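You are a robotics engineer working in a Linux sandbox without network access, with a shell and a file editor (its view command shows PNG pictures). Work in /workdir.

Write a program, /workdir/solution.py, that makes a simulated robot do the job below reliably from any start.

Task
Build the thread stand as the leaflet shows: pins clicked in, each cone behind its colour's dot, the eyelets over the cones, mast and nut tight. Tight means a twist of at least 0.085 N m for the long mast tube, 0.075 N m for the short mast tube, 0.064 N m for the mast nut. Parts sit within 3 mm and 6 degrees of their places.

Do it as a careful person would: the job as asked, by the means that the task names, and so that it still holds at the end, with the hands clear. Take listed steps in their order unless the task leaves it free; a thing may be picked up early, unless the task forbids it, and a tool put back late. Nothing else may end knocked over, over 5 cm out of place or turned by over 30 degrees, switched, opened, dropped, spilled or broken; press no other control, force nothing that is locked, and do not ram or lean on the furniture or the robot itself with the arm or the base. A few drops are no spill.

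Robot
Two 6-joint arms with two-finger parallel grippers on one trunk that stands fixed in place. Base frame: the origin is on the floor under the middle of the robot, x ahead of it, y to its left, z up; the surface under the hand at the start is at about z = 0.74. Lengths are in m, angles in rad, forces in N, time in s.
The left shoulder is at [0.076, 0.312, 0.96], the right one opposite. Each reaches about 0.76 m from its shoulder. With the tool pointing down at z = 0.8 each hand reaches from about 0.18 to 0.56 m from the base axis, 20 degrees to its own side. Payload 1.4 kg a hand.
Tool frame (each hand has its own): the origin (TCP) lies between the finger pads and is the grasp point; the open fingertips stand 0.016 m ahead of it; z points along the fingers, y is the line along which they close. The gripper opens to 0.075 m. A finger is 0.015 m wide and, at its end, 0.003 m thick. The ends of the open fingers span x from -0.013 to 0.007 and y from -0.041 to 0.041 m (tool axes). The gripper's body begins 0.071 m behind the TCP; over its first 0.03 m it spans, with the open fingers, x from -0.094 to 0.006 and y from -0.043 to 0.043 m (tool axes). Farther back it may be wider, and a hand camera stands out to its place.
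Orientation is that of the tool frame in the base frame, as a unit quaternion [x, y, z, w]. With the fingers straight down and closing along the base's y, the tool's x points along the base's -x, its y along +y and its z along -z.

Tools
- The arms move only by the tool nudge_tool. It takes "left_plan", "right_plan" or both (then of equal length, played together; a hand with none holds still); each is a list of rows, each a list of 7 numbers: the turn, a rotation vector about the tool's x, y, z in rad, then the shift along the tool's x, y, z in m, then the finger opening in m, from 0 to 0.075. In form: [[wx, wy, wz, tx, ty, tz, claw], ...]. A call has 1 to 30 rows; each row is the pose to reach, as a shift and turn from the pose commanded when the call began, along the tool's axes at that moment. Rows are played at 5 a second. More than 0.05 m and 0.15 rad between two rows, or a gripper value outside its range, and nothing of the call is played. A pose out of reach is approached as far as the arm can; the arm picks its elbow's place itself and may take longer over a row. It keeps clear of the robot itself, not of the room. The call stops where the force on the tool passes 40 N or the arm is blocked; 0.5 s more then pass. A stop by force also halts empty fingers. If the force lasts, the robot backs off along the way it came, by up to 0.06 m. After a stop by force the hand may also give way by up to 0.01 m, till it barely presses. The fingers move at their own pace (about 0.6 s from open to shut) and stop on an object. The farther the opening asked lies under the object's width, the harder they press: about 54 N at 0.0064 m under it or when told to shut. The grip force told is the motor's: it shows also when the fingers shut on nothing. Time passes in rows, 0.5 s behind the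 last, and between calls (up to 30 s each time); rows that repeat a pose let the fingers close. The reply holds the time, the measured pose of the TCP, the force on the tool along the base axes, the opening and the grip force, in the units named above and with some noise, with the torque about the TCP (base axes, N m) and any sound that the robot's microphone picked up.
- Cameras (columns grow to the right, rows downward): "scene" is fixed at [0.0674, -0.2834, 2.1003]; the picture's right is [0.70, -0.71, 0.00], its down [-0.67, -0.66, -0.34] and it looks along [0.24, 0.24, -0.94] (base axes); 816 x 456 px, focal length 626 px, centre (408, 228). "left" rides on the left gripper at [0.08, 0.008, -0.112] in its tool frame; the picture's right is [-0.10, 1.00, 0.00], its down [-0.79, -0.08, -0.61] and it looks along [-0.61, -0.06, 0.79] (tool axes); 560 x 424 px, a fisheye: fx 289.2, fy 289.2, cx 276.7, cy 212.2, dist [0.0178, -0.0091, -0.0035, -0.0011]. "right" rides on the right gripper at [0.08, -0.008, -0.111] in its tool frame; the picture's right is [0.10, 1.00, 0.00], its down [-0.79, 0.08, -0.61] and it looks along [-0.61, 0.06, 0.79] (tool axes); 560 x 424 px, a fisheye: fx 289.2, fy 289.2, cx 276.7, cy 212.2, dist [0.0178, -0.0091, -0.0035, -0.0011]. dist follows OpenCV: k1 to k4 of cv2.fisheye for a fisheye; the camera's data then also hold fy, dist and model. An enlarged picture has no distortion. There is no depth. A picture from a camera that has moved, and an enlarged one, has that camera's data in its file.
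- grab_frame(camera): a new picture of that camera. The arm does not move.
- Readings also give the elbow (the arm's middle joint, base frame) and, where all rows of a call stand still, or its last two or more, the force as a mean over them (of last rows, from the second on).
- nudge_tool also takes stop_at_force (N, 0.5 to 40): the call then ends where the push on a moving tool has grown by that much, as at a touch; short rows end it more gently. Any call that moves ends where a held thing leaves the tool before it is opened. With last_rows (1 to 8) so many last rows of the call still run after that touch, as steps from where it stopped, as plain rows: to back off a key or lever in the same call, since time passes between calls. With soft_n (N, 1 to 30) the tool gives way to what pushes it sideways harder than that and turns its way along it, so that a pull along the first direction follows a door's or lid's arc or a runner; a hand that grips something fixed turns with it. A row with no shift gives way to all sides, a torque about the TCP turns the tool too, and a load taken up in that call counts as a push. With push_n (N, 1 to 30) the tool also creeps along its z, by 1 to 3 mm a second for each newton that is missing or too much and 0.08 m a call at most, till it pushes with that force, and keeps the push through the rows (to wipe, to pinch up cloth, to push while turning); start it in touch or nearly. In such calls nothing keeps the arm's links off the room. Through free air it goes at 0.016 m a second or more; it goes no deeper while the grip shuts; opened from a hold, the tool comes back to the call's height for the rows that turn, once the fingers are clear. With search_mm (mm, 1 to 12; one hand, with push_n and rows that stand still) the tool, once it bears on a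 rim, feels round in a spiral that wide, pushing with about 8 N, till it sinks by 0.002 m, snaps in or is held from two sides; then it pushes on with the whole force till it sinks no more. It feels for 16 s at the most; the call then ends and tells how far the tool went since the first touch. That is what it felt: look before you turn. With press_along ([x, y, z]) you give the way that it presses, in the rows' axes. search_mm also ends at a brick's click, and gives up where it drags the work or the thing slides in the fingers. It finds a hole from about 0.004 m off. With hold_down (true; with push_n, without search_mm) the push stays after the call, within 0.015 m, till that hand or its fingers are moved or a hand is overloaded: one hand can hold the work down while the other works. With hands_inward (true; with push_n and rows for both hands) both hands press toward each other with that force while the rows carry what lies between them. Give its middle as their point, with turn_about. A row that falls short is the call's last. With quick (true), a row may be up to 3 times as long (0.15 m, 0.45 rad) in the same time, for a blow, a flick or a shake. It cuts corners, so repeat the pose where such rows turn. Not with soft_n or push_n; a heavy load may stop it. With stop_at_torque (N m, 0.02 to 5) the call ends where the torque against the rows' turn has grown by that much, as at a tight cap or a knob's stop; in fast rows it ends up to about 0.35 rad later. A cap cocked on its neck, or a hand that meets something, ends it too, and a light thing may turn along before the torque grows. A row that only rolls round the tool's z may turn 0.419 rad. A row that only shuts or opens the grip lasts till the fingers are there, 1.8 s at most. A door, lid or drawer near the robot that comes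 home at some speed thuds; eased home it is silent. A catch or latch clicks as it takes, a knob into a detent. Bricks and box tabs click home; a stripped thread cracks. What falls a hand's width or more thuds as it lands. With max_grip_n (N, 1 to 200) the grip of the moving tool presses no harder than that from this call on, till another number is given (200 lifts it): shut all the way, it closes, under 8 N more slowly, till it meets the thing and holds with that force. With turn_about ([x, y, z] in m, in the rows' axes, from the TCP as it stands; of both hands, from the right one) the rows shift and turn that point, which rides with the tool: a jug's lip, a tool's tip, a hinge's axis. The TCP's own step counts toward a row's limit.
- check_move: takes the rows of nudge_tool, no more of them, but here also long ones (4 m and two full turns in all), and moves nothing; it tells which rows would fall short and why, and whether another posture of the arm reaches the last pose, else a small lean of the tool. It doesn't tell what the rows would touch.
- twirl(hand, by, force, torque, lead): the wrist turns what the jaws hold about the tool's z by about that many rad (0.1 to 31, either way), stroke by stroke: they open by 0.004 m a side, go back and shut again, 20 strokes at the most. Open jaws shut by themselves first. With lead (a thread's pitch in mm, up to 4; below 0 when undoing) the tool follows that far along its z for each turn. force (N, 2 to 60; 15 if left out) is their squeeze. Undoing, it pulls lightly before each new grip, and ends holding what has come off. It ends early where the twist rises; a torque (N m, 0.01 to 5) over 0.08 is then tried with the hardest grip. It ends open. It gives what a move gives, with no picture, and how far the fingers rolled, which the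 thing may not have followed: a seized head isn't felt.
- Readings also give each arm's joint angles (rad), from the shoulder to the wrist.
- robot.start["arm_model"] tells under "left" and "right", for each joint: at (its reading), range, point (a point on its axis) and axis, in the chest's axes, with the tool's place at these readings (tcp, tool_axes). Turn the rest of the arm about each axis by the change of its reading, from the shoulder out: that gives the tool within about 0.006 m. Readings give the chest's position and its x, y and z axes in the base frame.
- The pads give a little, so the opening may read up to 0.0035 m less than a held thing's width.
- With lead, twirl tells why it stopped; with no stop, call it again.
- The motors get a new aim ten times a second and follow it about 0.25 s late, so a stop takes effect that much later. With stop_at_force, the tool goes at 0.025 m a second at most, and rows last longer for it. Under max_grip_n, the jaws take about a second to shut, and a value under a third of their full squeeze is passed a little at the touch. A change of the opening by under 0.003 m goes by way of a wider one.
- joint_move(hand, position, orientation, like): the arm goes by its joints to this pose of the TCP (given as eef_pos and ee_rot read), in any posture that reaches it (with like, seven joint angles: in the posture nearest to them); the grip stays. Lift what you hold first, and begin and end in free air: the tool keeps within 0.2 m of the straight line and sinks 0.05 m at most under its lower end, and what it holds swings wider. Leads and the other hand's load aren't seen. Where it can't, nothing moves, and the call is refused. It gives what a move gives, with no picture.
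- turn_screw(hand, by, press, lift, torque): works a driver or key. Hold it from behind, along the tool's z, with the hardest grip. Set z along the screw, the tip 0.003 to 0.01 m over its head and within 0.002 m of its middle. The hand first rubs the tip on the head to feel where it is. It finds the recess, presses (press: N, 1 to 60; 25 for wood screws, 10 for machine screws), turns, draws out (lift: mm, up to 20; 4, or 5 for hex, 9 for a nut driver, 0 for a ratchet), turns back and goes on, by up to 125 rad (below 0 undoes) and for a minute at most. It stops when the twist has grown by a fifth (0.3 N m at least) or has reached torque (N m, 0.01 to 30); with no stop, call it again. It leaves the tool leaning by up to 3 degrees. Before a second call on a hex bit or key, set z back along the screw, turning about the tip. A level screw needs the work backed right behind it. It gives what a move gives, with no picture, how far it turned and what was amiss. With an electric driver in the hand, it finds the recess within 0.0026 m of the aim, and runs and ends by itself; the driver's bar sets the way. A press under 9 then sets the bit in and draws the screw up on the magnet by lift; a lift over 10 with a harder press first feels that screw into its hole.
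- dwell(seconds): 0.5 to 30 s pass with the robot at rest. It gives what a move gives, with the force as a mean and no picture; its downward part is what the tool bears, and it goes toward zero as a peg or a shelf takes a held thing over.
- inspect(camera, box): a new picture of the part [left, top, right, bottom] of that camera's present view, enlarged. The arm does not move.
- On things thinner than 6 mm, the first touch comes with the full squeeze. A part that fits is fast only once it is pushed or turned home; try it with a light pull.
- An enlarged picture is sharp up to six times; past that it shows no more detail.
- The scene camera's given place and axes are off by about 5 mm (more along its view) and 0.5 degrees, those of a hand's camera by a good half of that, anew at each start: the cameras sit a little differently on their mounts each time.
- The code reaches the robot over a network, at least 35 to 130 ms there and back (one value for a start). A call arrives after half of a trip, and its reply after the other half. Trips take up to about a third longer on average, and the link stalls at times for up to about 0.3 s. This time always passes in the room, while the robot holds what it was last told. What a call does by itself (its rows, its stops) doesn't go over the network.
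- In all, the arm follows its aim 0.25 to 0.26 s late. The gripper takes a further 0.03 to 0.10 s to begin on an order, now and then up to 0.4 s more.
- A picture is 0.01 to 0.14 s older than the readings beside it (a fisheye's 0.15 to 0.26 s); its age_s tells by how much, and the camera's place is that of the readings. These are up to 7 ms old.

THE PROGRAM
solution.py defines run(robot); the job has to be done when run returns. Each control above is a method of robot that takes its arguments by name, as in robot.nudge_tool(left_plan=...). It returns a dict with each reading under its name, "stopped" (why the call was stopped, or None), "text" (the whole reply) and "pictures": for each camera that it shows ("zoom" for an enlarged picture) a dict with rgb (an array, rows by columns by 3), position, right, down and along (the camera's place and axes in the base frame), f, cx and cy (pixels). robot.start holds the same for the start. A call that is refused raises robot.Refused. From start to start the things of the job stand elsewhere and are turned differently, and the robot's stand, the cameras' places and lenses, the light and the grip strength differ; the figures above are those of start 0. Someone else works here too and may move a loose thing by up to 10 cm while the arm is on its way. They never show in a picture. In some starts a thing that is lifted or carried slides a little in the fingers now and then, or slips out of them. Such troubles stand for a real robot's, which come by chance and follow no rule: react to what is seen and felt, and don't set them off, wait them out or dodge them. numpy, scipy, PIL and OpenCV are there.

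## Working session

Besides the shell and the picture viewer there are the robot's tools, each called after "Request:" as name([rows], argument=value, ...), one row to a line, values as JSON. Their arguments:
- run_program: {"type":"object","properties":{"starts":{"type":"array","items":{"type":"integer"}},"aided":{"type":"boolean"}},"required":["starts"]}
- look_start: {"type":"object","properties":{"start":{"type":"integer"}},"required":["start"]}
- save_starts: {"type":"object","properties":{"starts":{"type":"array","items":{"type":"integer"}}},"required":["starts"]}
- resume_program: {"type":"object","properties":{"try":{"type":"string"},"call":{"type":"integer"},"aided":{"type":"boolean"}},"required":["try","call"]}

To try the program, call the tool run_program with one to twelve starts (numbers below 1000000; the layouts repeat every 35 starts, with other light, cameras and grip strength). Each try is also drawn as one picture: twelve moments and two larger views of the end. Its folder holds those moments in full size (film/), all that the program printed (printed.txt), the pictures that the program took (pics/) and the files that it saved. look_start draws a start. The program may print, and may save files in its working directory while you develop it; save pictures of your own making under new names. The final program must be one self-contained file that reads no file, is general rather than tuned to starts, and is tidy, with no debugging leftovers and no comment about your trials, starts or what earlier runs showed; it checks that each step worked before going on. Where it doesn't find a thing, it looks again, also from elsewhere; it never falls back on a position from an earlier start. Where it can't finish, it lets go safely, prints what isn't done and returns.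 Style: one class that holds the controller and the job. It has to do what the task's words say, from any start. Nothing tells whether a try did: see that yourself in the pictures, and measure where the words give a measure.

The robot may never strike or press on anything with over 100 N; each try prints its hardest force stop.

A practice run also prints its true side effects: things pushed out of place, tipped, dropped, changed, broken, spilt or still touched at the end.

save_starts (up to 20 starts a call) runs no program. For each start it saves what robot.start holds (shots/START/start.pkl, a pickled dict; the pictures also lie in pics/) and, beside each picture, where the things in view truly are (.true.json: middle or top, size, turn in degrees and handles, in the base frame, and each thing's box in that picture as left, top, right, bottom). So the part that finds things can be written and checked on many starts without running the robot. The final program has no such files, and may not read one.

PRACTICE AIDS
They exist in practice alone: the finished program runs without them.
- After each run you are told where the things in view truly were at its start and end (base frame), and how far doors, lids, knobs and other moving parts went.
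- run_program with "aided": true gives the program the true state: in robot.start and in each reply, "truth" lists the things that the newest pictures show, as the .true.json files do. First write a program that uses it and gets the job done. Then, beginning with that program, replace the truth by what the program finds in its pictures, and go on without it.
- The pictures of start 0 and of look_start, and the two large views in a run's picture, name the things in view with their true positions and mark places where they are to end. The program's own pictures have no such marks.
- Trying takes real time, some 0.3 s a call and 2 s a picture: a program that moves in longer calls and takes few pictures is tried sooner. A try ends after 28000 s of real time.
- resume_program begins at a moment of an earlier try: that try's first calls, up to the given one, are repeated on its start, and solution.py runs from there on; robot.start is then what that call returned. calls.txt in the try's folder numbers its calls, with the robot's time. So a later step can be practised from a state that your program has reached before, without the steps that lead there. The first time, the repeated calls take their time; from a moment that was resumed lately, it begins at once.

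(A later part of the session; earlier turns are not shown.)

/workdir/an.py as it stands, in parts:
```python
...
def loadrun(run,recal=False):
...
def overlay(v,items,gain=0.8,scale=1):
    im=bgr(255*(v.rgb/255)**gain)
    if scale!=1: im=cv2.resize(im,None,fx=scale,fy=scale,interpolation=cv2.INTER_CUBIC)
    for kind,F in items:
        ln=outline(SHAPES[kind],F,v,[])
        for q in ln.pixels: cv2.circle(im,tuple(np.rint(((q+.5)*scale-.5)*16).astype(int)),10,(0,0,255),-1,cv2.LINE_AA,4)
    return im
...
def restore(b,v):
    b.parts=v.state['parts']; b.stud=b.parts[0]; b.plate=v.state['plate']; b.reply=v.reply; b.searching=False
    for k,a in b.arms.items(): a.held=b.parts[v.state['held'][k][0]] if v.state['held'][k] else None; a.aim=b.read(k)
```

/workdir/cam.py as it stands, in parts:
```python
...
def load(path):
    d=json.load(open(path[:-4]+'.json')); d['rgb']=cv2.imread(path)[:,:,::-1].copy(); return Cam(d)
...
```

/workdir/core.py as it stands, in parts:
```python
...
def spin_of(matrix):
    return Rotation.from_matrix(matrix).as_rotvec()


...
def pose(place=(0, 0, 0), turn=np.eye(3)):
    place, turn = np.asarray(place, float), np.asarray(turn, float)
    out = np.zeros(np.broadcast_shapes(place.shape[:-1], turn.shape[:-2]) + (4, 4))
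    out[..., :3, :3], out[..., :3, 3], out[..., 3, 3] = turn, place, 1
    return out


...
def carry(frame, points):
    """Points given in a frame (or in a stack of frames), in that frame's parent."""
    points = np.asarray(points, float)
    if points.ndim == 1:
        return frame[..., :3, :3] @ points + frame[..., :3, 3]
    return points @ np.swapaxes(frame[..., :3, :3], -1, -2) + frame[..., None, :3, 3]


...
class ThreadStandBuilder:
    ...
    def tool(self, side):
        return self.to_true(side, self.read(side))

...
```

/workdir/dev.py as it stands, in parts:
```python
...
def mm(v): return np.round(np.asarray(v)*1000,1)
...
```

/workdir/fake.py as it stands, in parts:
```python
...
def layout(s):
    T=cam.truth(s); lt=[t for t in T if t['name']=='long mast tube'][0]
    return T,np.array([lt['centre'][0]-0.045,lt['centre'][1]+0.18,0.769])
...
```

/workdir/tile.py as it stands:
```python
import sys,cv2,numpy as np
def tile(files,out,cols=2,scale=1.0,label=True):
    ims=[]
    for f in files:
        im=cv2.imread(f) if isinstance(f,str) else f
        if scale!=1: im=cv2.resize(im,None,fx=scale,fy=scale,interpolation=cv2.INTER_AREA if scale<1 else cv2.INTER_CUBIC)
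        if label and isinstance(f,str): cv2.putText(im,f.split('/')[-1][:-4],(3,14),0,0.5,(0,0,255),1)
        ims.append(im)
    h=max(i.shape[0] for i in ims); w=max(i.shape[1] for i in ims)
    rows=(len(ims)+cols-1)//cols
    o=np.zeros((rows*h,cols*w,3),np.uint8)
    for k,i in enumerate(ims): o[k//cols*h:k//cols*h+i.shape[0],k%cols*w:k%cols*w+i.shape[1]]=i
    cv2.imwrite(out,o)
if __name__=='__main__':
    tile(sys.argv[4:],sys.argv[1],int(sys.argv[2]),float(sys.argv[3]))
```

Request:
run_program(starts=[286,287,292,302], aided=true)

```text
start 286: the program ran to its end; ended at 145 s after 79 calls; force stops 0; side effects: stand holder is still touched; picture: runs/028_start286/film.png
truly, at the start (base frame, m): cone holder middle [0.453, 0.375, 0.757], turned -141.0 degrees; cone holder middle [0.297, 0.229, 0.768], turned 27.0 degrees; cone holder middle [0.328, 0.359, 0.762], turned -45.0 degrees; cone holder middle [0.229, 0.09, 0.757], turned -65.0 degrees; overlock cone middle [0.4, -0.245, 0.801], turned -90.0 degrees; overlock cone middle [0.315, -0.16, 0.801], turned -90.0 degrees; overlock cone middle [0.315, -0.245, 0.801], turned -90.0 degrees; overlock cone middle [0.4, -0.16, 0.801], turned -90.0 degrees; thread guide arm middle [0.337, 0.02, 0.766], turned -90.0 degrees; spool pin middle [0.46, 0.2, 0.801], turned -90.0 degrees; spool pin middle [0.46, 0.248, 0.801], turned -90.0 degrees; spool pin middle [0.51, 0.224, 0.801], turned -90.0 degrees; spool pin middle [0.51, 0.272, 0.801], turned -90.0 degrees; long mast tube middle [0.5, -0.16, 0.814], turned -90.0 degrees; short mast tube middle [0.5, -0.23, 0.803], turned -90.0 degrees; mast nut middle [0.529, 0.316, 0.758], turned -27.0 degrees
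truly, at the end (base frame, m): cone holder middle [0.453, 0.375, 0.757], turned -141.0 degrees; cone holder middle [0.297, 0.229, 0.768], turned 27.0 degrees; cone holder middle [0.328, 0.359, 0.762], turned -45.0 degrees; cone holder middle [0.247, 0.089, 0.791], turned -67.0 degrees; overlock cone middle [0.4, -0.245, 0.801], turned -90.0 degrees; overlock cone middle [0.315, -0.16, 0.801], turned -90.0 degrees; overlock cone middle [0.315, -0.245, 0.801], turned -90.0 degrees; overlock cone middle [0.4, -0.16, 0.801], turned -90.0 degrees; thread guide arm middle [0.337, 0.02, 0.766], turned -90.0 degrees; spool pin middle [0.46, 0.2, 0.801], turned -90.0 degrees; spool pin middle [0.46, 0.248, 0.801], turned -90.0 degrees; spool pin middle [0.51, 0.224, 0.801], turned -90.0 degrees; spool pin middle [0.51, 0.272, 0.801], turned -90.0 degrees; long mast tube middle [0.5, -0.16, 0.814], turned -90.0 degrees; short mast tube middle [0.5, -0.23, 0.803], turned -90.0 degrees; mast nut middle [0.529, 0.316, 0.758], turned -27.0 degrees

start 287: the program ran to its end; ended at 146 s after 81 calls; force stops 0; side effects: stand holder on the floor; picture: runs/028_start287/film.png
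truly, at the start (base frame, m): cone holder middle [0.296, 0.369, 0.757], turned 40.0 degrees; cone holder middle [0.421, 0.362, 0.757], turned -140.0 degrees; cone holder middle [0.271, 0.168, 0.768], turned 25.0 degrees; cone holder middle [0.176, 0.321, 0.757], turned -105.0 degrees; overlock cone middle [0.345, -0.229, 0.801], turned 6.0 degrees; overlock cone middle [0.265, -0.16, 0.801], turned -90.0 degrees; overlock cone middle [0.265, -0.245, 0.801], turned -90.0 degrees; overlock cone middle [0.35, -0.16, 0.801], turned -90.0 degrees; thread guide arm middle [0.287, 0.02, 0.766], turned -90.0 degrees; spool pin middle [0.41, 0.2, 0.801], turned -90.0 degrees; spool pin middle [0.41, 0.248, 0.801], turned -90.0 degrees; spool pin middle [0.46, 0.224, 0.801], turned -90.0 degrees; spool pin middle [0.46, 0.272, 0.801], turned -90.0 degrees; long mast tube middle [0.45, -0.16, 0.814], turned -90.0 degrees; short mast tube middle [0.45, -0.23, 0.803], turned -90.0 degrees; mast nut middle [0.48, 0.3, 0.758], turned -90.0 degrees
truly, at the end (base frame, m): cone holder middle [0.296, 0.369, 0.757], turned 40.0 degrees; cone holder middle [0.421, 0.362, 0.757], turned -140.0 degrees; cone holder middle [0.271, 0.168, 0.768], turned 25.0 degrees; cone holder middle [0.474, 0.468, 0.017], turned 72.0 degrees; overlock cone middle [0.345, -0.229, 0.801], turned 6.0 degrees; overlock cone middle [0.265, -0.16, 0.801], turned -90.0 degrees; overlock cone middle [0.265, -0.245, 0.801], turned -90.0 degrees; overlock cone middle [0.35, -0.16, 0.801], turned -90.0 degrees; thread guide arm middle [0.287, 0.02, 0.766], turned -90.0 degrees; spool pin middle [0.41, 0.2, 0.801], turned -90.0 degrees; spool pin middle [0.41, 0.248, 0.801], turned -90.0 degrees; spool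 pin middle [0.46, 0.224, 0.801], turned -90.0 degrees; spool pin middle [0.46, 0.272, 0.801], turned -90.0 degrees; long mast tube middle [0.45, -0.16, 0.814], turned -90.0 degrees; short mast tube middle [0.45, -0.23, 0.803], turned -90.0 degrees; mast nut middle [0.48, 0.3, 0.758], turned -90.0 degrees

start 292: the program ran to its end; ended at 975 s after 427 calls; force stops 0; side effects: none; picture: runs/028_start292/film.png
truly, at the start (base frame, m): cone holder middle [0.59, 0.236, 0.757], turned -52.0 degrees; cone holder middle [0.519, 0.332, 0.757], turned -114.0 degrees; cone holder middle [0.247, 0.125, 0.763], turned -70.0 degrees; cone holder middle [0.42, 0.262, 0.768], turned 166.0 degrees; overlock cone middle [0.4, -0.295, 0.801], turned -90.0 degrees; overlock cone middle [0.315, -0.21, 0.801], turned -90.0 degrees; overlock cone middle [0.315, -0.295, 0.801], turned -90.0 degrees; overlock cone middle [0.4, -0.21, 0.801], turned -90.0 degrees; thread guide arm middle [0.337, -0.03, 0.766], turned -90.0 degrees; spool pin middle [0.46, 0.15, 0.801], turned -90.0 degrees; spool pin middle [0.46, 0.198, 0.801], turned -90.0 degrees; spool pin middle [0.51, 0.174, 0.801], turned -90.0 degrees; spool pin middle [0.51, 0.222, 0.801], turned -90.0 degrees; long mast tube middle [0.5, -0.21, 0.814], turned -90.0 degrees; short mast tube middle [0.5, -0.28, 0.803], turned -90.0 degrees; mast nut middle [0.53, 0.25, 0.758], turned -90.0 degrees
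truly, at the end (base frame, m): cone holder middle [0.59, 0.236, 0.757], turned -52.0 degrees; cone holder middle [0.519, 0.332, 0.757], turned -114.0 degrees; cone holder middle [0.246, 0.125, 0.762], turned -70.0 degrees; cone holder middle [0.42, 0.262, 0.768], turned 166.0 degrees; overlock cone middle [0.4, -0.295, 0.801], turned -90.0 degrees; overlock cone middle [0.315, -0.21, 0.801], turned -90.0 degrees; overlock cone middle [0.315, -0.295, 0.801], turned -90.0 degrees; overlock cone middle [0.4, -0.21, 0.801], turned -90.0 degrees; thread guide arm middle [0.478, -0.03, 0.971], turned -90.0 degrees; spool pin middle [0.46, 0.15, 0.801], turned -90.0 degrees; spool pin middle [0.46, 0.198, 0.801], turned -90.0 degrees; spool pin middle [0.51, 0.174, 0.801], turned -90.0 degrees; spool pin middle [0.51, 0.222, 0.801], turned -90.0 degrees; long mast tube middle [0.498, -0.03, 0.833], turned -80.0 degrees; short mast tube middle [0.498, -0.03, 0.936], turned -61.0 degrees; mast nut middle [0.498, -0.03, 0.985], turned -162.0 degrees

start 302: the program ran to its end; ended at 970 s after 469 calls; force stops 0; side effects: none; picture: runs/028_start302/film.png
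truly, at the start (base frame, m): cone holder middle [0.47, 0.327, 0.757], turned -113.0 degrees; cone holder middle [0.508, 0.235, 0.757], turned 31.0 degrees; cone holder middle [0.184, 0.301, 0.764], turned -23.0 degrees; cone holder middle [0.406, 0.308, 0.762], turned 75.0 degrees; overlock cone middle [0.3, -0.295, 0.801], turned -90.0 degrees; overlock cone middle [0.215, -0.21, 0.801], turned -90.0 degrees; overlock cone middle [0.215, -0.295, 0.801], turned -90.0 degrees; overlock cone middle [0.3, -0.21, 0.801], turned -90.0 degrees; thread guide arm middle [0.237, -0.03, 0.766], turned -90.0 degrees; spool pin middle [0.36, 0.15, 0.801], turned -90.0 degrees; spool pin middle [0.36, 0.198, 0.801], turned -90.0 degrees; spool pin middle [0.41, 0.174, 0.801], turned -90.0 degrees; spool pin middle [0.41, 0.222, 0.801], turned -90.0 degrees; long mast tube middle [0.4, -0.21, 0.814], turned -90.0 degrees; short mast tube middle [0.4, -0.28, 0.803], turned -90.0 degrees; mast nut middle [0.43, 0.25, 0.758], turned -90.0 degrees
truly, at the end (base frame, m): cone holder middle [0.47, 0.327, 0.757], turned -113.0 degrees; cone holder middle [0.508, 0.235, 0.757], turned 31.0 degrees; cone holder middle [0.184, 0.302, 0.764], turned -24.0 degrees; cone holder middle [0.406, 0.308, 0.762], turned 76.0 degrees; overlock cone middle [0.3, -0.295, 0.801], turned -90.0 degrees; overlock cone middle [0.215, -0.21, 0.801], turned -90.0 degrees; overlock cone middle [0.242, -0.308, 0.801], turned -90.0 degrees; overlock cone middle [0.3, -0.21, 0.801], turned -90.0 degrees; thread guide arm middle [0.377, -0.031, 0.971], turned -90.0 degrees; spool pin middle [0.36, 0.15, 0.801], turned -90.0 degrees; spool pin middle [0.36, 0.198, 0.801], turned -90.0 degrees; spool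 pin middle [0.41, 0.174, 0.801], turned -90.0 degrees; spool pin middle [0.41, 0.222, 0.801], turned -90.0 degrees; long mast tube middle [0.397, -0.031, 0.833], turned -80.0 degrees; short mast tube middle [0.397, -0.031, 0.936], turned -51.0 degrees; mast nut middle [0.397, -0.031, 0.985], turned 124.0 degrees
```

```bash
cd /workdir; cat runs/028_start286/out.txt runs/028_start287/out.txt | cut -c1-200; for s in 292 302; do grep -E "stroke|tighten|^nut|^long|^short|^arm|plate|heard|!!|PECK|WIGG|seen" runs/028_start$s/out.txt | cut -c1-210; done
```

```text
CHECKPOINT e0 call 50 t 115.4 cpu 18
True
fit [-0.2 -0.5 -0.1] [-0.9895  0.0941 -0.11  ] 0.37008894690952965 [([-226.0, 70.0, -12.0], 97, -65.0)]
CHECKPOINT off call 55 t 126.2 cpu 19
True [-216.9   69.4   -3.9] [-216.9   68.7   -4. ] [-0.4, -0.6, 0.8]
CHECKPOINT near call 62 t 133.7 cpu 19
0.0505 49.8 0.1 [([-226.0, 70.0, -12.0], 97, -65.0)]
0.047 47.2 0.1 [([-226.0, 70.0, -12.0], 97, -65.0)]
0.0435 44.1 0.0 [([-226.0, 70.0, -12.0], 97, -65.0)]
0.04 40.0 0.1 [([-226.0, 71.0, -12.0], 97, -65.0)]
0.0365 36.5 53.9 [([-226.0, 71.0, -12.0], 97, -55.0)]
0.033 36.7 22.7 [([-226.0, 71.0, -12.0], 97, -66.0)]
0.0295 36.4 28.1 [([-226.0, 72.0, -12.0], 97, -66.0)]
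36.4 [([-226.0, 72.0, -12.0], 97, -66.0)]
36.4 [([-208.0, 69.0, 22.0], 97, -67.0)]
CHECKPOINT e0 call 53 t 118.6 cpu 20
True
fit [ 4.6 -1.   0.3] [-0.9898  0.0507 -0.1328] 0.04964106156327219 [([-229.0, 301.0, -12.0], 97, -105.0)]
CHECKPOINT off call 57 t 126.3 cpu 20
True [-215.7  300.1   -2.8] [-215.2  299.5   -3.3] [0.2, 0.3, 1.2]
CHECKPOINT near call 64 t 134.0 cpu 20
0.0505 50.1 0.0 [([-229.0, 301.0, -12.0], 97, -105.0)]
0.047 47.3 0.0 [([-229.0, 301.0, -12.0], 97, -105.0)]
0.0435 44.0 0.1 [([-229.0, 301.0, -12.0], 97, -105.0)]
0.04 40.0 0.1 [([-229.0, 301.0, -12.0], 97, -105.0)]
   !! call 73 t 140.0 stopped in row 2 (left hand): the held thing left the tool; the commanded pose is now the measured one
0.0365 46.3 0.1 [([-261.0, 300.0, -79.0], 154, -143.0)]
   heard thud, thud, thud call 75
0.033 33.1 0.1 [([28.0, 270.0, -691.0], 97, 49.0)]
0.0295 29.2 0.0 [([108.0, 417.0, -747.0], 106, 156.0)]
0.0 []
0.0 []
long tube t 111.0 call 50 right lean 45 1.2 [] 
  seen right [0.2 0.4 0.4] [ 0.1  0.4 -0. ] 0.59 147 TRUE [-2.   0.   0.5] tilt 0 yaw -124
  tighten right 18 [-0.3  0.6  0. ] 0.58 TRUE [-2.   0.   4.5] tilt 0 yaw -124
   stroke 18 16.0 34.9 -0.01 [-1.7, -2.8, -0.2] [-0.9  0.1 -1. ] [ 0.5 -0.1 -1.7] twist -0.01 [('long m', 109.0)]
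   stroke 18 15.7 33.2 -0.01 [-1.1, -1.5, -1.1] [-0.5  0.  -2.3] [ 0.3 -0.1 -1.6] twist -0.03 [('long m', -17.0)]
   stroke 18 15.7 34.2 -0.01 [1.8, 0.6, 2.0] [-0.3 -0.4 -0.5] [ 0.1 -0.  -1.4] twist 0.01 [('long m', -145.0)]
   stroke 18 15.9 34.2 0.04 [-1.9, -3.2, 0.0] [ 0.5 -0.5 -0.8] [ 0.1 -0.1 -1.1] twist 0.04 [('long m', 88.0)]
   stroke 18 16.0 34.5 0.03 [-2.5, -2.8, -0.2] [-0.3 -0.3 -0.2] [-0.3  0.  -0.9] twist 0.03 [('long m', -39.0)]
   stroke 18 15.8 34.0 0.01 [-1.8, -2.5, 0.7] [-0.1 -0.2  0.2] [-0.4 -0.1 -1.1] twist 0.03 [('long m', -167.0)]
   stroke 18 15.8 34.7 0.01 [-1.5, -2.4, -0.2] [ 0.1 -0.4  1.2] [-0.   0.1 -0.5] twist -0.01 [('long m', 67.0)]
   stroke 18 15.8 33.9 0.06 [0.3, -0.9, 1.1] [-0.2 -0.3  0.5] [ 0.4 -0.4 -0.6] twist 0.07 [('long m', -60.0)]
   stroke 18 16.2 34.5 0.24 [-2.1, -3.3, -0.7] [-2.4  1.  -0.8] [ 0.2 -0.2 -0.5] twist 0.22 [('long m', -80.0)]
   stroke 6 15.9 33.5 0.26 [5.8, 3.7, 0.2] [2.2 3.6 0.2] [ 0.1 -0.  -0.7] twist 0.25 [('long m', -80.0)]
  plate right 7 [-0.9  1.1 -0. ] 0.14
short tube t 304.5 call 139 right lean 45 1.2 [] 
  seen right [ 0.1 -3.7  2.4] [-0.   0.7 -0. ] 0.7 118 TRUE [-1.1 -1.3  0. ] tilt 0 yaw -105
  tighten right 18 [ 1.3 -1.1 -0.1] 0.63 TRUE [-1.1 -1.3  4. ] tilt 0 yaw -105
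   stroke 18 12.5 35.8 -0.02 [-3.1, -2.3, -1.1] [-0.7  0.3 -0.9] [ 1.  -0.2  0.2] twist -0.03 [('long m', -80.0), ('short ', 128.0)]
   stroke 18 12.8 39.3 0.03 [-2.6, -3.0, -2.5] [-0.2 -0.2 -1.5] [ 0.6 -0.1 -0.1] twist 0.04 [('long m', -80.0), ('short ', 1.0)]
   stroke 18 13.0 34.8 0.0 [-2.8, -3.7, -1.5] [-0.1 -0.3 -0.6] [ 0.2  0.1 -0.2] twist -0.04 [('long m', -80.0), ('short ', -126.0)]
   stroke 18 12.4 34.8 0.0 [-1.2, -3.2, 0.1] [ 0.1 -0.1  0.8] [-0.   0.1 -0.1] twist 0.02 [('long m', -80.0), ('short ', 107.0)]
   stroke 18 12.9 34.8 0.01 [-3.0, -2.6, 0.2] [ 0.7 -0.6  1.4] [ 0.2  0.1 -0.4] twist -0.03 [('long m', -80.0), ('short ', -20.0)]
   stroke 18 12.9 35.1 0.02 [2.1, 2.4, 0.9] [-0.2 -0.3 -1.9] [-0.1  0.1 -0.6] twist 0.04 [('long m', -80.0), ('short ', -148.0)]
   stroke 18 12.7 36.0 0.05 [-2.4, -2.2, 0.3] [ 0.1 -0.5  0.4] [-0.4  0.2 -0.7] twist 0.04 [('long m', -80.0), ('short ', 85.0)]
   stroke 18 12.9 35.2 0.08 [-1.6, -3.2, -1.5] [ 0.1 -0.2  0.2] [-0.   0.1 -0.5] twist 0.08 [('long m', -80.0), ('short ', -42.0)]
   stroke 18 12.9 34.7 0.1 [-1.9, -3.8, 0.4] [-0.4  0.1  0.9] [-0.   0.  -0.6] twist 0.07 [('long m', -80.0), ('short ', -60.0)]
   stroke 6 12.7 35.0 0.2 [4.8, 2.4, -0.2] [ 0.9  2.7 -1.4] [-0.  -0.1 -0.7] twist 0.19 [('long m', -80.0), ('short ', -60.0)]
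   stroke 6 12.6 34.8 0.17 [1.8, 0.6, -0.3] [1.7 3.4 0.7] [ 0.1  0.  -0.7] twist 0.15 [('long m', -80.0), ('short ', -60.0)]
  plate right 8 [-1.6  0.4 -0. ] 0.14
arm t 538.1 call 242 left lean 52 2.0 [] 
  seen left [ 3.1 -2.   0.9] [-0.3 -0.4  0.2] 0.61 173 TRUE [ 0.6 -0.5 -0. ] tilt 0 yaw -90
nut t 585.9 call 278 left lean 52 3.4 [] 
  seen left [ 3.7 -0.3 -1.8] [-1.8 -1.9  0. ] 0.26 39 TRUE [-0.4 -0.5 -0. ] tilt 0 yaw -84
  seen right [ 4.3 -1.8 -0.1] [ 0.1 -1.3 -0. ] 0.39 82 TRUE [-0.4 -0.5 -0. ] tilt 0 yaw -84
  tighten right 15 [ 3.6 -0.9  0.6] 0.61 TRUE [-0.4 -0.5  6. ] tilt 0 yaw -84
   stroke 15 22.9 17.7 0.03 [-2.9, -2.6, -0.3] [-1.3 -0.6 -0.9] [ 1.5 -0.2 -0.9] twist 0.02 [('thread', -90.0), ('long m', -80.0), ('short ', -60.0), ('mast n', 172.0)]
   stroke 15 23.0 17.6 0.04 [3.6, 3.0, 4.4] [-0.4 -0.7 -1.3] [ 0.8 -0.3 -0.8] twist 0.05 [('thread', -90.0), ('long m', -80.0), ('short ', -60.0), ('mast n', 67.0)]
   stroke 15 22.9 17.4 0.0 [-2.4, -3.1, -1.0] [-0.7  0.4 -0.6] [ 0.7 -0.  -0.5] twist -0.02 [('thread', -90.0), ('long m', -80.0), ('short ', -60.0), ('mast n', -37.0)]
   stroke 15 23.0 17.7 -0.01 [0.6, 0.1, 2.6] [-0.3 -0.8 -0.3] [ 0.6 -0.3 -0.8] twist 0.00 [('thread', -90.0), ('long m', -80.0), ('short ', -60.0), ('mast n', -142.0)]
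   stroke 15 23.2 17.7 0.05 [-2.8, -2.5, -0.9] [-1.2 -0.3 -0.5] [ 0.3  0.1 -0.6] twist 0.00 [('thread', -90.0), ('long m', -80.0), ('short ', -60.0), ('mast n', 114.0)]
   stroke 15 22.8 17.9 -0.01 [-0.3, -0.9, 0.7] [-0.5  0.4 -0. ] [ 0.1  0.2 -0.6] twist 0.01 [('thread', -90.0), ('long m', -80.0), ('short ', -60.0), ('mast n', 10.0)]
   stroke 15 23.0 18.2 0.02 [1.9, 3.1, 4.2] [-0.3 -0.3  0.2] [-0.1  0.1 -0.5] twist 0.04 [('thread', -90.0), ('long m', -80.0), ('short ', -60.0), ('mast n', -95.0)]
   stroke 15 23.4 17.1 0.04 [2.0, 3.3, 4.7] [-0.1 -0.4  0.7] [-0.2 -0.  -0.6] twist 0.03 [('thread', -90.0), ('long m', -80.0), ('short ', -60.0), ('mast n', 161.0)]
   stroke 15 23.0 17.4 0.06 [-0.3, -0.2, 0.1] [-1.2  0.2 -0.2] [ 0.   0.2 -0.5] twist 0.02 [('thread', -90.0), ('long m', -80.0), ('short ', -60.0), ('mast n', 56.0)]
   stroke 15 22.9 17.4 0.02 [-1.6, -3.0, -0.5] [-0.2 -1.1  1.1] [ 0.1 -0.2 -0.5] twist 0.02 [('thread', -90.0), ('long m', -80.0), ('short ', -60.0), ('mast n', -49.0)]
   stroke 15 23.2 17.8 0.0 [-3.2, -2.8, 1.1] [-0.7 -0.3 -0.3] [ 0.1 -0.1 -0.8] twist -0.01 [('thread', -90.0), ('long m', -80.0), ('short ', -60.0), ('mast n', -153.0)]
   stroke 15 23.4 17.4 0.03 [-2.0, -2.1, 0.2] [-0.9  0.  -0.3] [ 0.2 -0.  -1. ] twist 0.07 [('thread', -90.0), ('long m', -80.0), ('short ', -60.0), ('mast n', 103.0)]
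   stroke 15 22.9 18.2 0.0 [-0.7, -1.3, 0.0] [-1.2  0.1 -1.1] [-0.1  0.1 -0.9] twist -0.01 [('thread', -90.0), ('long m', -80.0), ('short ', -60.0), ('mast n', -1.0)]
   stroke 15 23.1 17.9 0.04 [-2.0, -3.8, -2.5] [-1.1  0.1 -1.1] [-0.1  0.1 -0.7] twist 0.05 [('thread', -90.0), ('long m', -80.0), ('short ', -60.0), ('mast n', -105.0)]
   stroke 15 22.9 17.8 0.02 [1.0, 1.5, 3.8] [-0.9  0.3 -0. ] [-0.1 -0.  -0.6] twist 0.01 [('thread', -90.0), ('long m', -80.0), ('short ', -60.0), ('mast n', 150.0)]
   stroke 15 22.9 17.2 0.0 [-2.2, -2.1, 0.2] [-0.9  0.1 -0.1] [-0.2 -0.1 -0.8] twist -0.02 [('thread', -90.0), ('long m', -80.0), ('short ', -60.0), ('mast n', 45.0)]
   stroke 15 23.1 17.8 0.03 [-3.5, -3.3, -1.6] [-0.1 -1.3  0.3] [-0.4  0.2 -0.9] twist 0.04 [('thread', -90.0), ('long m', -80.0), ('short ', -60.0), ('mast n', -59.0)]
   stroke 15 23.1 17.7 0.03 [1.4, 3.1, 3.7] [-0.5 -0.1  0.1] [-0.1 -0.2 -1.2] twist 0.04 [('thread', -90.0), ('long m', -80.0), ('short ', -60.0), ('mast n', -164.0)]
   stroke 15 22.8 17.3 0.0 [1.5, 3.0, 5.1] [-0.5 -0.6  0.3] [-0.2 -0.1 -0.9] twist 0.02 [('thread', -90.0), ('long m', -80.0), ('short ', -60.0), ('mast n', 92.0)]
   stroke 15 22.9 17.6 0.03 [2.0, 2.0, 3.7] [-0.6  0.1  0.2] [-0.2  0.1 -0.9] twist 0.03 [('thread', -90.0), ('long m', -80.0), ('short ', -60.0), ('mast n', -12.0)]
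   stroke 15 22.8 17.6 0.05 [-2.3, -2.3, 1.1] [-0.3  0.1  1. ] [-0.2 -0.  -0.8] twist 0.05 [('thread', -90.0), ('long m', -80.0), ('short ', -60.0), ('mast n', -117.0)]
   stroke 15 23.0 19.1 0.2 [-2.9, -3.1, -0.8] [-1.4  0.7 -0.9] [-0.2  0.  -0.8] twist 0.16 [('thread', -90.0), ('long m', -80.0), ('short ', -61.0), ('mast n', -161.0)]
   stroke 6 22.8 18.2 0.07 [1.2, 0.8, 0.6] [1.3 2.6 0.1] [-0.1  0.3 -0.6] twist 0.04 [('thread', -90.0), ('long m', -80.0), ('short ', -61.0), ('mast n', -161.0)]
   stroke 6 22.8 17.7 0.26 [4.2, 1.3, 2.0] [0.4 2.6 1.2] [ 0.1  0.  -0.7] twist 0.25 [('thread', -90.0), ('long m', -80.0), ('short ', -61.0), ('mast n', -162.0)]
   stroke 6 22.6 17.8 0.23 [-0.7, -0.8, -0.6] [ 0.8  3.  -0.4] [-0.2  0.  -1.1] twist 0.21 [('thread', -90.0), ('long m', -80.0), ('short ', -61.0), ('mast n', -162.0)]
  plate right 8 [ 0.2 -1.2 -0. ] -0.35
long tube t 121.3 call 55 right lean 45 1.2 [] 
  seen right [-0.2  0.3  0.1] [ 0.5  0.4 -0. ] 0.64 147 TRUE [-2.   0.   0.5] tilt 0 yaw -125
  tighten right 18 [-3.   1.4 -0.9] 0.62 TRUE [-2.   0.   4.5] tilt 0 yaw -125
   stroke 18 15.8 32.8 0.06 [0.4, -1.6, -0.7] [3.4 1.  1.8] [-0.4  1.4 -0.2] twist 0.04 [('long m', 105.0)]
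   stroke 18 15.9 32.1 0.04 [1.9, -1.2, -1.1] [3.8 0.9 1.9] [-0.2  1.  -0.6] twist 0.02 [('long m', -22.0)]
   stroke 18 16.0 32.4 0.06 [4.0, -0.1, -0.4] [4.7 0.5 1.7] [ 0.3  0.6 -0.8] twist 0.06 [('long m', -149.0)]
   stroke 18 16.1 32.2 0.05 [1.0, -2.1, -0.4] [2.7 0.6 0.6] [ 0.   0.5 -0.7] twist 0.05 [('long m', 82.0)]
   stroke 18 15.7 33.0 0.0 [1.6, -2.2, -0.5] [2.6 0.6 0.4] [-0.1  0.8 -0.6] twist -0.01 [('long m', -46.0)]
   stroke 18 16.0 33.0 0.05 [1.3, -1.2, -0.4] [3.8 0.4 0.5] [ 0.2  0.6 -0.8] twist 0.06 [('long m', -172.0)]
   stroke 18 15.8 32.1 0.03 [1.3, -1.3, 0.4] [3.5 0.5 0.9] [ 0.5  0.7 -1. ] twist 0.02 [('long m', 59.0)]
   stroke 18 16.2 32.3 0.13 [0.6, -1.7, -0.5] [3.4 0.6 0.2] [ 0.4  0.5 -1. ] twist 0.11 [('long m', -68.0)]
   stroke 18 14.3 29.2 0.11 [2.6, -2.3, -0.6] [9.  0.7 4.2] [ 0.3  0.5 -0.6] twist 0.08 [('long m', -80.0)]
   stroke 6 15.8 31.4 0.17 [0.5, 1.4, 0.5] [1.6 5.1 0.1] [ 0.1  0.3 -0.5] twist 0.15 [('long m', -80.0)]
   stroke 6 15.9 32.8 0.1 [2.5, 2.2, 1.3] [1.2 4.6 0.7] [ 0.1  0.8 -0.7] twist 0.05 [('long m', -80.0)]
   stroke 6 15.8 33.9 0.13 [3.7, 2.2, -0.1] [ 1.6  4.5 -1.6] [ 0.2  0.9 -0.8] twist 0.10 [('long m', -80.0)]
   stroke 6 15.6 32.1 0.1 [4.3, 3.9, 0.0] [ 1.5  4.8 -1.2] [ 0.1  0.8 -0.7] twist 0.06 [('long m', -80.0)]
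   stroke 6 15.9 30.9 0.15 [3.9, 3.7, -0.6] [ 1.4  4.8 -1.1] [ 0.1  0.4 -0.4] twist 0.14 [('long m', -80.0)]
   stroke 6 15.5 33.4 0.18 [3.8, 2.4, -0.5] [ 1.4  4.1 -0.9] [ 0.2  0.3 -0.5] twist 0.16 [('long m', -80.0)]
  plate right 7 [-2.1  0.8 -0. ] -0.11
short tube t 355.7 call 165 right lean 45 1.2 [] 
  seen right [ 1.5 -2.6 -1.3] [0.8 0.2 0. ] 0.7 113 TRUE [-0.9 -0.7  0. ] tilt 0 yaw -97
  tighten left 18 [ 2.6 -1.  -0.4] 0.74 TRUE [-0.9 -0.7  4. ] tilt 0 yaw -97
   stroke 18 12.9 38.1 0.03 [-3.6, 2.5, -0.5] [-0.3  0.5 -2.2] [-0.  -1.4 -2.3] twist 0.01 [('long m', -80.0), ('short ', 136.0)]
   stroke 18 12.4 38.3 0.0 [-3.0, 1.4, 0.1] [-0.   0.7 -2.6] [ 0.1 -0.7 -1.6] twist 0.03 [('long m', -80.0), ('short ', 9.0)]
   stroke 18 12.8 39.3 0.02 [-2.7, 1.5, 0.4] [-0.8 -0.4 -0.7] [ 0.4 -0.5 -1.1] twist 0.02 [('long m', -80.0), ('short ', -118.0)]
   stroke 18 12.8 39.5 0.03 [-2.4, 1.3, -0.2] [-1.  -0.8 -0.7] [ 0.2 -0.2 -1.2] twist -0.03 [('long m', -80.0), ('short ', 116.0)]
   stroke 18 12.7 38.4 0.07 [-3.3, 1.7, 0.8] [-0.6 -0.1 -1.1] [-0.   0.1 -1. ] twist 0.08 [('long m', -80.0), ('short ', -11.0)]
   stroke 18 12.7 39.2 0.02 [-1.2, 1.0, 1.2] [-0.6  0.6 -0.8] [-0.   0.5 -1.2] twist 0.00 [('long m', -80.0), ('short ', -139.0)]
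   stroke 18 12.8 38.8 0.04 [-0.5, 0.8, 0.9] [-0.   1.5 -1.5] [ 0.4  0.7 -1. ] twist 0.01 [('long m', -80.0), ('short ', 95.0)]
   stroke 18 12.5 38.0 0.09 [-2.3, 2.5, -0.5] [-0.4  0.1  0.7] [ 0.2  0.8 -1.1] twist 0.08 [('long m', -80.0), ('short ', -32.0)]
   stroke 18 12.7 38.9 0.16 [-2.4, 0.9, 0.2] [-0.8 -1.4  0.4] [ 0.4  0.5 -1.1] twist 0.14 [('long m', -80.0), ('short ', -51.0)]
   stroke 6 12.9 37.8 0.21 [1.1, -0.7, 1.9] [ 3.6 -1.1  1.1] [ 0.5  0.1 -1.1] twist 0.15 [('long m', -80.0), ('short ', -51.0)]
  plate left 8 [-0.9 -1.2  0. ] -0.24
arm t 551.7 call 257 left lean 45 1.9 [] 
   PECK
   PECK
  seen left [ 3.5 -0.7 -0.7] [-0.5  0.8  0.1] 0.58 165 TRUE [-0.1  0.3 -0. ] tilt 0 yaw -90
nut t 614.0 call 308 left lean 45 2.8 [] 
nut t 635.7 call 320 left lean 45 2.7 [] 
   PECK
   PECK
  seen left [ 2.4 -1.8 -1.5] [-0.8  0.8 -0. ] 0.4 39 TRUE [-1.1  0.4 -0. ] tilt 0 yaw -111
  tighten left 17 [3.  0.6 0.1] 0.44 TRUE [-1.1  0.4  6. ] tilt 0 yaw -111
   stroke 17 22.8 20.7 0.05 [-2.5, 1.6, -0.3] [0.3 1.7 0. ] [ 0.2 -0.2 -0.9] twist 0.04 [('thread', -90.0), ('long m', -80.0), ('short ', -51.0), ('mast n', 130.0)]
   stroke 17 23.2 20.6 0.05 [-2.5, 1.2, -0.3] [ 0.1  0.2 -0. ] [-0.1  0.2 -1.1] twist 0.06 [('thread', -90.0), ('long m', -80.0), ('short ', -51.0), ('mast n', 11.0)]
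   stroke 17 22.9 20.8 0.02 [-3.2, 1.7, -0.1] [-0.   0.8  0.1] [-0.2  0.3 -1.3] twist -0.01 [('thread', -90.0), ('long m', -80.0), ('short ', -51.0), ('mast n', -109.0)]
   stroke 17 22.8 21.6 0.04 [-3.1, 1.2, 0.1] [ 0.   1.6 -2.6] [-0.8  0.4 -1.7] twist 0.00 [('thread', -90.0), ('long m', -80.0), ('short ', -51.0), ('mast n', 133.0)]
   stroke 17 22.7 21.0 0.04 [-1.2, 2.8, 0.0] [-0.3  1.  -0.3] [-0.8  0.7 -1.7] twist 0.01 [('thread', -90.0), ('long m', -80.0), ('short ', -51.0), ('mast n', 15.0)]
   stroke 17 23.3 17.8 0.05 [-1.4, 0.8, 0.0] [ 0.1  1.  -0.9] [-0.8  0.6 -2. ] twist 0.03 [('thread', -90.0), ('long m', -80.0), ('short ', -51.0), ('mast n', -104.0)]
   stroke 17 23.0 21.5 0.06 [-3.1, 2.3, 0.2] [-0.1  0.5 -1.3] [-0.7  0.9 -2.3] twist 0.10 [('thread', -90.0), ('long m', -80.0), ('short ', -51.0), ('mast n', 136.0)]
   stroke 17 23.1 20.4 0.01 [-2.3, 1.1, 0.0] [ 0.   1.5 -1.4] [-0.8  0.5 -1.7] twist -0.01 [('thread', -90.0), ('long m', -80.0), ('short ', -51.0), ('mast n', 17.0)]
   stroke 17 22.8 20.4 0.03 [-2.4, 1.7, 0.5] [-0.2  0.5  0.1] [-0.9  0.7 -1.6] twist 0.02 [('thread', -90.0), ('long m', -80.0), ('short ', -51.0), ('mast n', -102.0)]
   stroke 17 22.7 21.3 0.02 [-2.3, 2.2, 0.9] [-0.   0.4  0.1] [-0.9  0.8 -1.4] twist -0.04 [('thread', -90.0), ('long m', -80.0), ('short ', -51.0), ('mast n', 139.0)]
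   stroke 17 23.0 17.8 0.05 [-2.5, 2.2, -0.5] [ 0.4  1.7 -0.7] [-0.9  0.8 -1.7] twist 0.01 [('thread', -90.0), ('long m', -80.0), ('short ', -51.0), ('mast n', 19.0)]
   stroke 17 23.2 20.5 0.03 [-2.1, 1.1, 0.3] [-0.4  0.4  0.2] [-1.3  1.  -1.7] twist 0.03 [('thread', -90.0), ('long m', -80.0), ('short ', -51.0), ('mast n', -99.0)]
   stroke 17 22.7 21.8 0.03 [-2.6, 0.9, 0.7] [-0.1  0.6 -0.2] [-1.4  0.9 -1.8] twist -0.01 [('thread', -90.0), ('long m', -80.0), ('short ', -51.0), ('mast n', 141.0)]
   stroke 17 22.6 21.2 0.06 [-1.9, 1.5, 0.6] [-0.7  0.5 -0.6] [-1.7  0.6 -1.9] twist 0.02 [('thread', -90.0), ('long m', -80.0), ('short ', -51.0), ('mast n', 21.0)]
   stroke 17 22.6 21.4 0.0 [-2.6, 2.1, -0.1] [-0.2  0.9 -0.9] [-1.3  0.7 -1.8] twist -0.05 [('thread', -90.0), ('long m', -80.0), ('short ', -51.0), ('mast n', -97.0)]
   stroke 17 23.0 20.8 0.07 [-2.0, 1.9, 1.1] [-0.1  0.9 -0.5] [-1.2  1.  -2.1] twist 0.04 [('thread', -90.0), ('long m', -80.0), ('short ', -51.0), ('mast n', 144.0)]
   stroke 17 22.7 21.2 0.04 [-2.7, 1.8, 0.3] [-0.4  0.1 -0.3] [-1.5  1.3 -2.4] twist 0.03 [('thread', -90.0), ('long m', -80.0), ('short ', -51.0), ('mast n', 24.0)]
   stroke 17 22.9 20.5 0.02 [-3.1, 1.1, 0.3] [-0.1  1.1 -0.3] [-1.5  1.4 -2. ] twist -0.05 [('thread', -90.0), ('long m', -80.0), ('short ', -51.0), ('mast n', -94.0)]
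   stroke 17 22.7 21.1 0.05 [-2.6, 1.8, 0.3] [-0.2  0.6 -0.3] [-1.5  1.4 -2. ] twist 0.03 [('thread', -90.0), ('long m', -80.0), ('short ', -51.0), ('mast n', 147.0)]
   stroke 6 22.7 20.3 0.19 [1.7, -3.1, -0.1] [ 1.8 -0.  -0. ] [-1.8  1.3 -1.9] twist 0.15 [('thread', -90.0), ('long m', -80.0), ('short ', -51.0), ('mast n', 131.0)]
   stroke 6 22.7 21.6 0.2 [1.6, -2.1, 2.5] [ 0.6  0.2 -1.1] [-1.6  1.1 -2.1] twist 0.19 [('thread', -90.0), ('long m', -80.0), ('short ', -51.0), ('mast n', 124.0)]
  plate left 8 [-1.9 -2.2 -0. ] 0.02
```

```bash
cd /workdir && python - <<'E'
from an import *
ims=[]
for run in('028_start286','028_start287'):
    b,V,L=loadrun(run); vs=[v for v in V if not v.whole]
    for v in [vs[0],vs[1],vs[4]]:
        restore(b,v); p=[p for p in b.parts if p.kind=='holder' and p.frame[2,2]<0.5][0]
        print(v.n,mm(p.frame[:3,3]),mm(v.tool[:3,3]),mm(v.pose[:3,3]))
        ims.append(cv2.resize(overlay(v,[('holder',p.frame)],0.6),(400,400)))
cv2.imwrite('/tmp/v.png',np.vstack([np.hstack(ims[k:k+3]) for k in range(0,len(ims),3)]))
E
```

```text
55 [-209.3   68.5   -9.5] [-207.5   68.8   44.3] [-259.9   84.   171.2]
64 [-209.5   68.    -9.8] [-216.9   69.1   -4.2] [-269.1   85.3  122.7]
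70 [-209.5   68.    -9.8] [-217.2   68.8   -4.6] [-269.5   84.8  122.3]
57 [-212.3  299.5   -9.5] [-210.2  297.    43. ] [-263.6  314.2  166.6]
66 [-207.7  299.2   -9. ] [-215.2  300.6   -3.3] [-268.1  314.7  120.9]
72 [-207.7  299.2   -9. ] [-214.2  300.1   -3.7] [-267.5  314.2  120.3]
```

View /tmp/v.png

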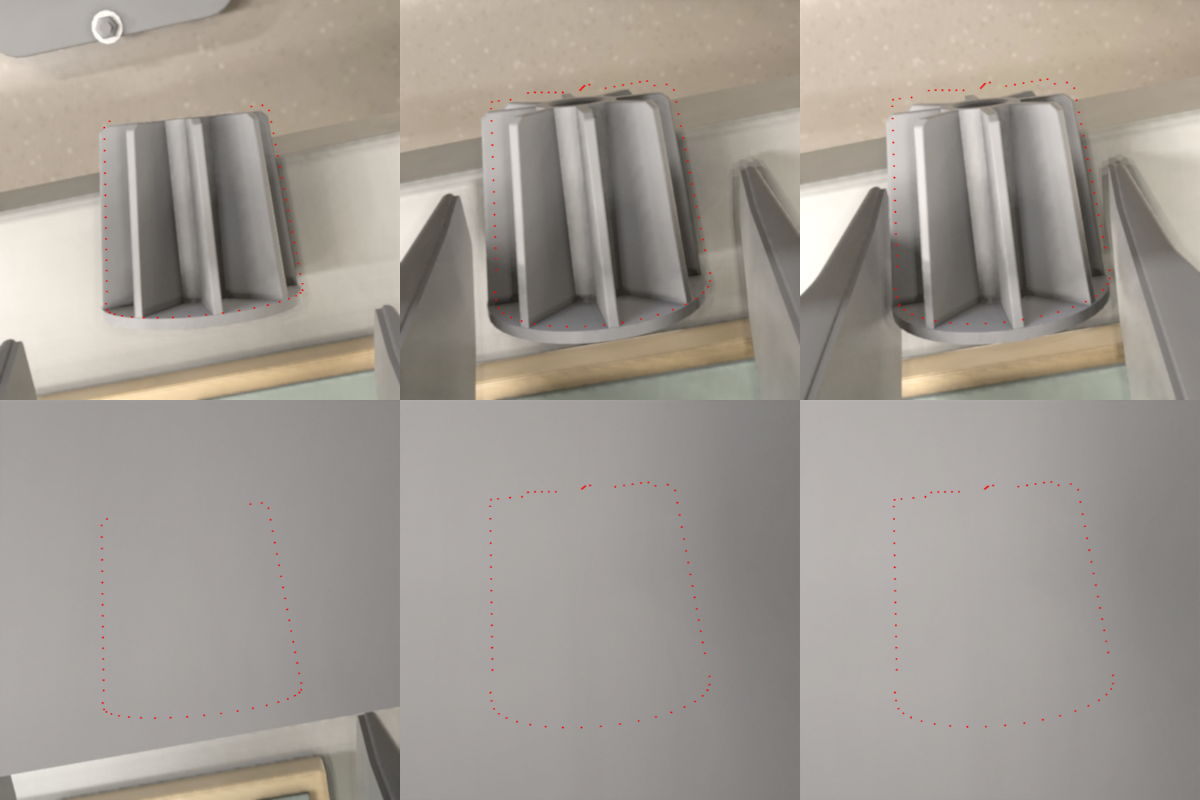

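```bash
cd /workdir && cat > /tmp/e.py <<'E'
import sys; sys.path.insert(0,'/workdir')
from an import *
import fake,glob
for f in sorted(glob.glob('runs/02[578]_*/e0.pkl')):
    D=pickle.load(open(f,'rb')); n=int(f.split('start')[1].split('/')[0]); O=fake.layout(n%35)[1]
    print(n,n%35,O,*[('%s root %s +fit %s yaw %.1f'%(s[0],mm(a.root[:3,3]+O),mm(a.root[:3,3]+a.fit[6:9]+O),np.degrees(spin_of(a.root[:3,:3])[2]))) for s,a in D['arms'].items()])
E
python /tmp/e.py; grep -n "TRUNK\|self.trunk" src/*.py | cut -c1-160
```

```text
210 0 [ 0.505 -0.08   0.769] l root [ 9.9 18.9  0. ] +fit [-10.5   1.6   2.1] yaw -2.6 r root [ 8.6 25.3  0. ] +fit [21.4  0.1  0.8] yaw -3.4
212 2 [ 0.505 -0.13   0.769] l root [ 10.2 -30.8   0. ] +fit [ 0.  -0.9 11.9] yaw 1.6 r root [ 7.4 10.1  0. ] +fit [18.9 -0.6  2.3] yaw -1.5
213 3 [ 0.505 -0.08   0.769] l root [  8.9 -38.2   0. ] +fit [17.6 -2.2  6.3] yaw 3.6 r root [  3.9 -19.1   0. ] +fit [-1.3 -0.1  6.6] yaw 1.5
215 5 [0.405 0.02  0.769] l root [15.7  3.9  0. ] +fit [-3.6 -1.   2.6] yaw -0.7 r root [ -3.2 -31.6   0. ] +fit [21.2 -3.1  3.5] yaw 0.2
219 9 [0.505 0.07  0.769] l root [ 0.7 26.9  0. ] +fit [ 6.2 -1.9 -2.1] yaw -1.2 r root [26.1 22.6  0. ] +fit [-12.5   1.7   6.2] yaw 0.2
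220 10 [0.405 0.07  0.769] l root [-7.4 54.9  0. ] +fit [-9.8  4.5  1.6] yaw -5.2 r root [  7.2 -39.7   0. ] +fit [-3.3 -4.1  0.7] yaw 3.2
247 2 [ 0.505 -0.13   0.769] l root [ 11.6 -34.    0. ] +fit [ 0.6 -3.4  7.5] yaw 1.5 r root [-5.4 -9.6  0. ] +fit [12.8 -0.4  1.8] yaw -0.4
251 6 [0.455 0.02  0.769] l root [ 18.3 -37.5   0. ] +fit [-2.2 -3.8  6.6] yaw 2.2 r root [ 8.1 -6.9  0. ] +fit [ 1.6  0.1 -0.5] yaw 0.5
252 7 [0.405 0.02  0.769] l root [ -0.4 -72.8   0. ] +fit [11.9  1.5 12.6] yaw 5.3 r root [  7.8 -30.5   0. ] +fit [-10.4  -4.3  -1.4] yaw 3.4
255 10 [0.405 0.07  0.769] l root [ 1.3 56.7  0. ] +fit [-9.6  5.9 -2.6] yaw -5.2 r root [  4.8 -34.2   0. ] +fit [-4.  -4.2  2.3] yaw 3.1
259 14 [ 0.505 -0.03   0.769] l root [20.4 59.9  0. ] +fit [-23.9   3.    2.1] yaw -6.2 r root [ 6.6 11.9  0. ] +fit [16.3 -1.6  4.1] yaw -1.7
267 22 [ 0.355 -0.03   0.769] l root [-14.    5.9   0. ] +fit [14.8  3.9  2.8] yaw 0.2 r root [12.7 43.   0. ] +fit [5.9 2.1 6. ] yaw -2.8
286 6 [0.455 0.02  0.769] l root [ 20.9 -32.6   0. ] +fit [-3.5 -3.9  6.5] yaw 1.8 r root [ 5.7 -5.7  0. ] +fit [-0.9 -2.1  3.5] yaw 0.8
287 7 [0.405 0.02  0.769] l root [  3.4 -69.4   0. ] +fit [8.2 3.3 4.8] yaw 5.0 r root [  8.6 -29.7   0. ] +fit [-11.2  -2.6  -1.5] yaw 3.3
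292 12 [ 0.455 -0.03   0.769] l root [  8.4 -57.8   0. ] +fit [5.  0.5 5. ] yaw 3.6 r root [-1.3  4.7  0. ] +fit [-2.4 -1.   3.4] yaw 0.2
302 22 [ 0.355 -0.03   0.769] l root [-14.2   9.4   0. ] +fit [11.   2.9  0.6] yaw -0.0 r root [16.5 37.4  0. ] +fit [6.4 2.1 3. ] yaw -3.1
src/c_shapes.py:99:TRUNK = shape_of(block((-300, 157), (-450, 450), (770, 862)), *(turned([(862, 42), (1000, 42)], (60, y)) for y in (-300, 300))).solids
src/m_class.py:199:        solids = [*GROUND, WALL, faces_of(1000 * self.leaflet), *self.trunk(side)]
src/m_class.py:206:        return solids_at(TRUNK, shifted(arm.root, arm.fit[6:9]))
src/m_class.py:304:            view.free = self.free_mask(side) * unhidden(view, view.pose, self.trunk(side))
src/m_class.py:325:        return np.vstack([solids_at(gripper(self.gap(side)).solids[:7 * own], self.tool(side)), self.trunk(side),
src/m_class.py:343:            row[row] = ~blocked(self.trunk(side), eye, points[row], 0.005)[:, 0]
src/n_plan.py:52:        room = np.minimum(room, outside(self.trunk('left'), cells + 0.05 * UP) - 0.06)
src/o_job.py:47:        under = outside(self.trunk(side), carry(part.frame, SHAPES[part.kind].cloud) + LIFT * UP).min() < 0.012
```

```bash
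cd /workdir && cat > /tmp/e.py <<'E'
import sys; sys.path.insert(0,'/workdir')
from an import *
import fake,glob
for f in sorted(glob.glob('runs/02[578]_*/e0.pkl')):
    D=pickle.load(open(f,'rb')); n=int(f.split('start')[1].split('/')[0]); O=fake.layout(n%35)[1]
    e=[carry(a.root,a.links.foot)+a.fit[6:9]+O-a.links.foot for a in D['arms'].values()]
    print(n,n%35,mm(e[0]),mm(e[1]),'fit0',[round(np.degrees(a.fit[0]+spin_of(a.root[:3,:3])[2]),1) for a in D['arms'].values()])
E
python /tmp/e.py
```

```text
210 0 [ 3.2 -1.4  2.1] [ 3.7 -2.9  0.8] fit0 [np.float64(-0.6), np.float64(-0.1)]
212 2 [-8.2  0.6 11.9] [11.3 -2.1  2.3] fit0 [np.float64(0.4), np.float64(0.1)]
213 3 [-1.5  0.9  6.3] [6.6 1.6 6.6] fit0 [np.float64(0.3), np.float64(0.5)]
215 5 [ 0.3 -1.8  2.6] [22.  -2.9  3.5] fit0 [np.float64(-0.7), np.float64(0.5)]
219 9 [12.7 -3.3 -2.1] [-11.7   1.9   6.2] fit0 [np.float64(-0.0), np.float64(0.4)]
220 10 [17.1 -2.2  1.6] [13.5 -0.2  0.7] fit0 [np.float64(0.1), np.float64(0.3)]
247 2 [-7.5 -1.9  7.5] [10.9 -0.8  1.8] fit0 [np.float64(0.6), np.float64(-0.1)]
251 6 [-13.5  -1.7   6.6] [ 4.4  0.7 -0.5] fit0 [np.float64(0.2), np.float64(0.1)]
252 7 [-15.8   5.8  12.6] [ 7.  -0.2 -1.4] fit0 [np.float64(0.5), np.float64(0.3)]
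255 10 [17.4 -0.8 -2.6] [12.  -0.6  2.3] fit0 [np.float64(-0.0), np.float64(0.2)]
259 14 [ 8.  -5.2  2.1] [ 7.4 -3.3  4.1] fit0 [np.float64(-0.2), np.float64(0.5)]
267 22 [13.9  4.1  2.8] [-8.6 -0.4  6. ] fit0 [np.float64(0.5), np.float64(0.2)]
286 6 [-13.   -2.1   6.5] [ 3.2 -1.3  3.5] fit0 [np.float64(0.2), np.float64(0.2)]
287 7 [-18.1   7.3   4.8] [ 6.2  1.4 -1.5] fit0 [np.float64(0.5), np.float64(0.1)]
292 12 [-13.8   3.6   5. ] [-1.5 -0.8  3.4] fit0 [np.float64(0.4), np.float64(-0.5)]
302 22 [11.3  2.9  0.6] [-10.1  -0.8   3. ] fit0 [np.float64(0.8), np.float64(0.1)]
```

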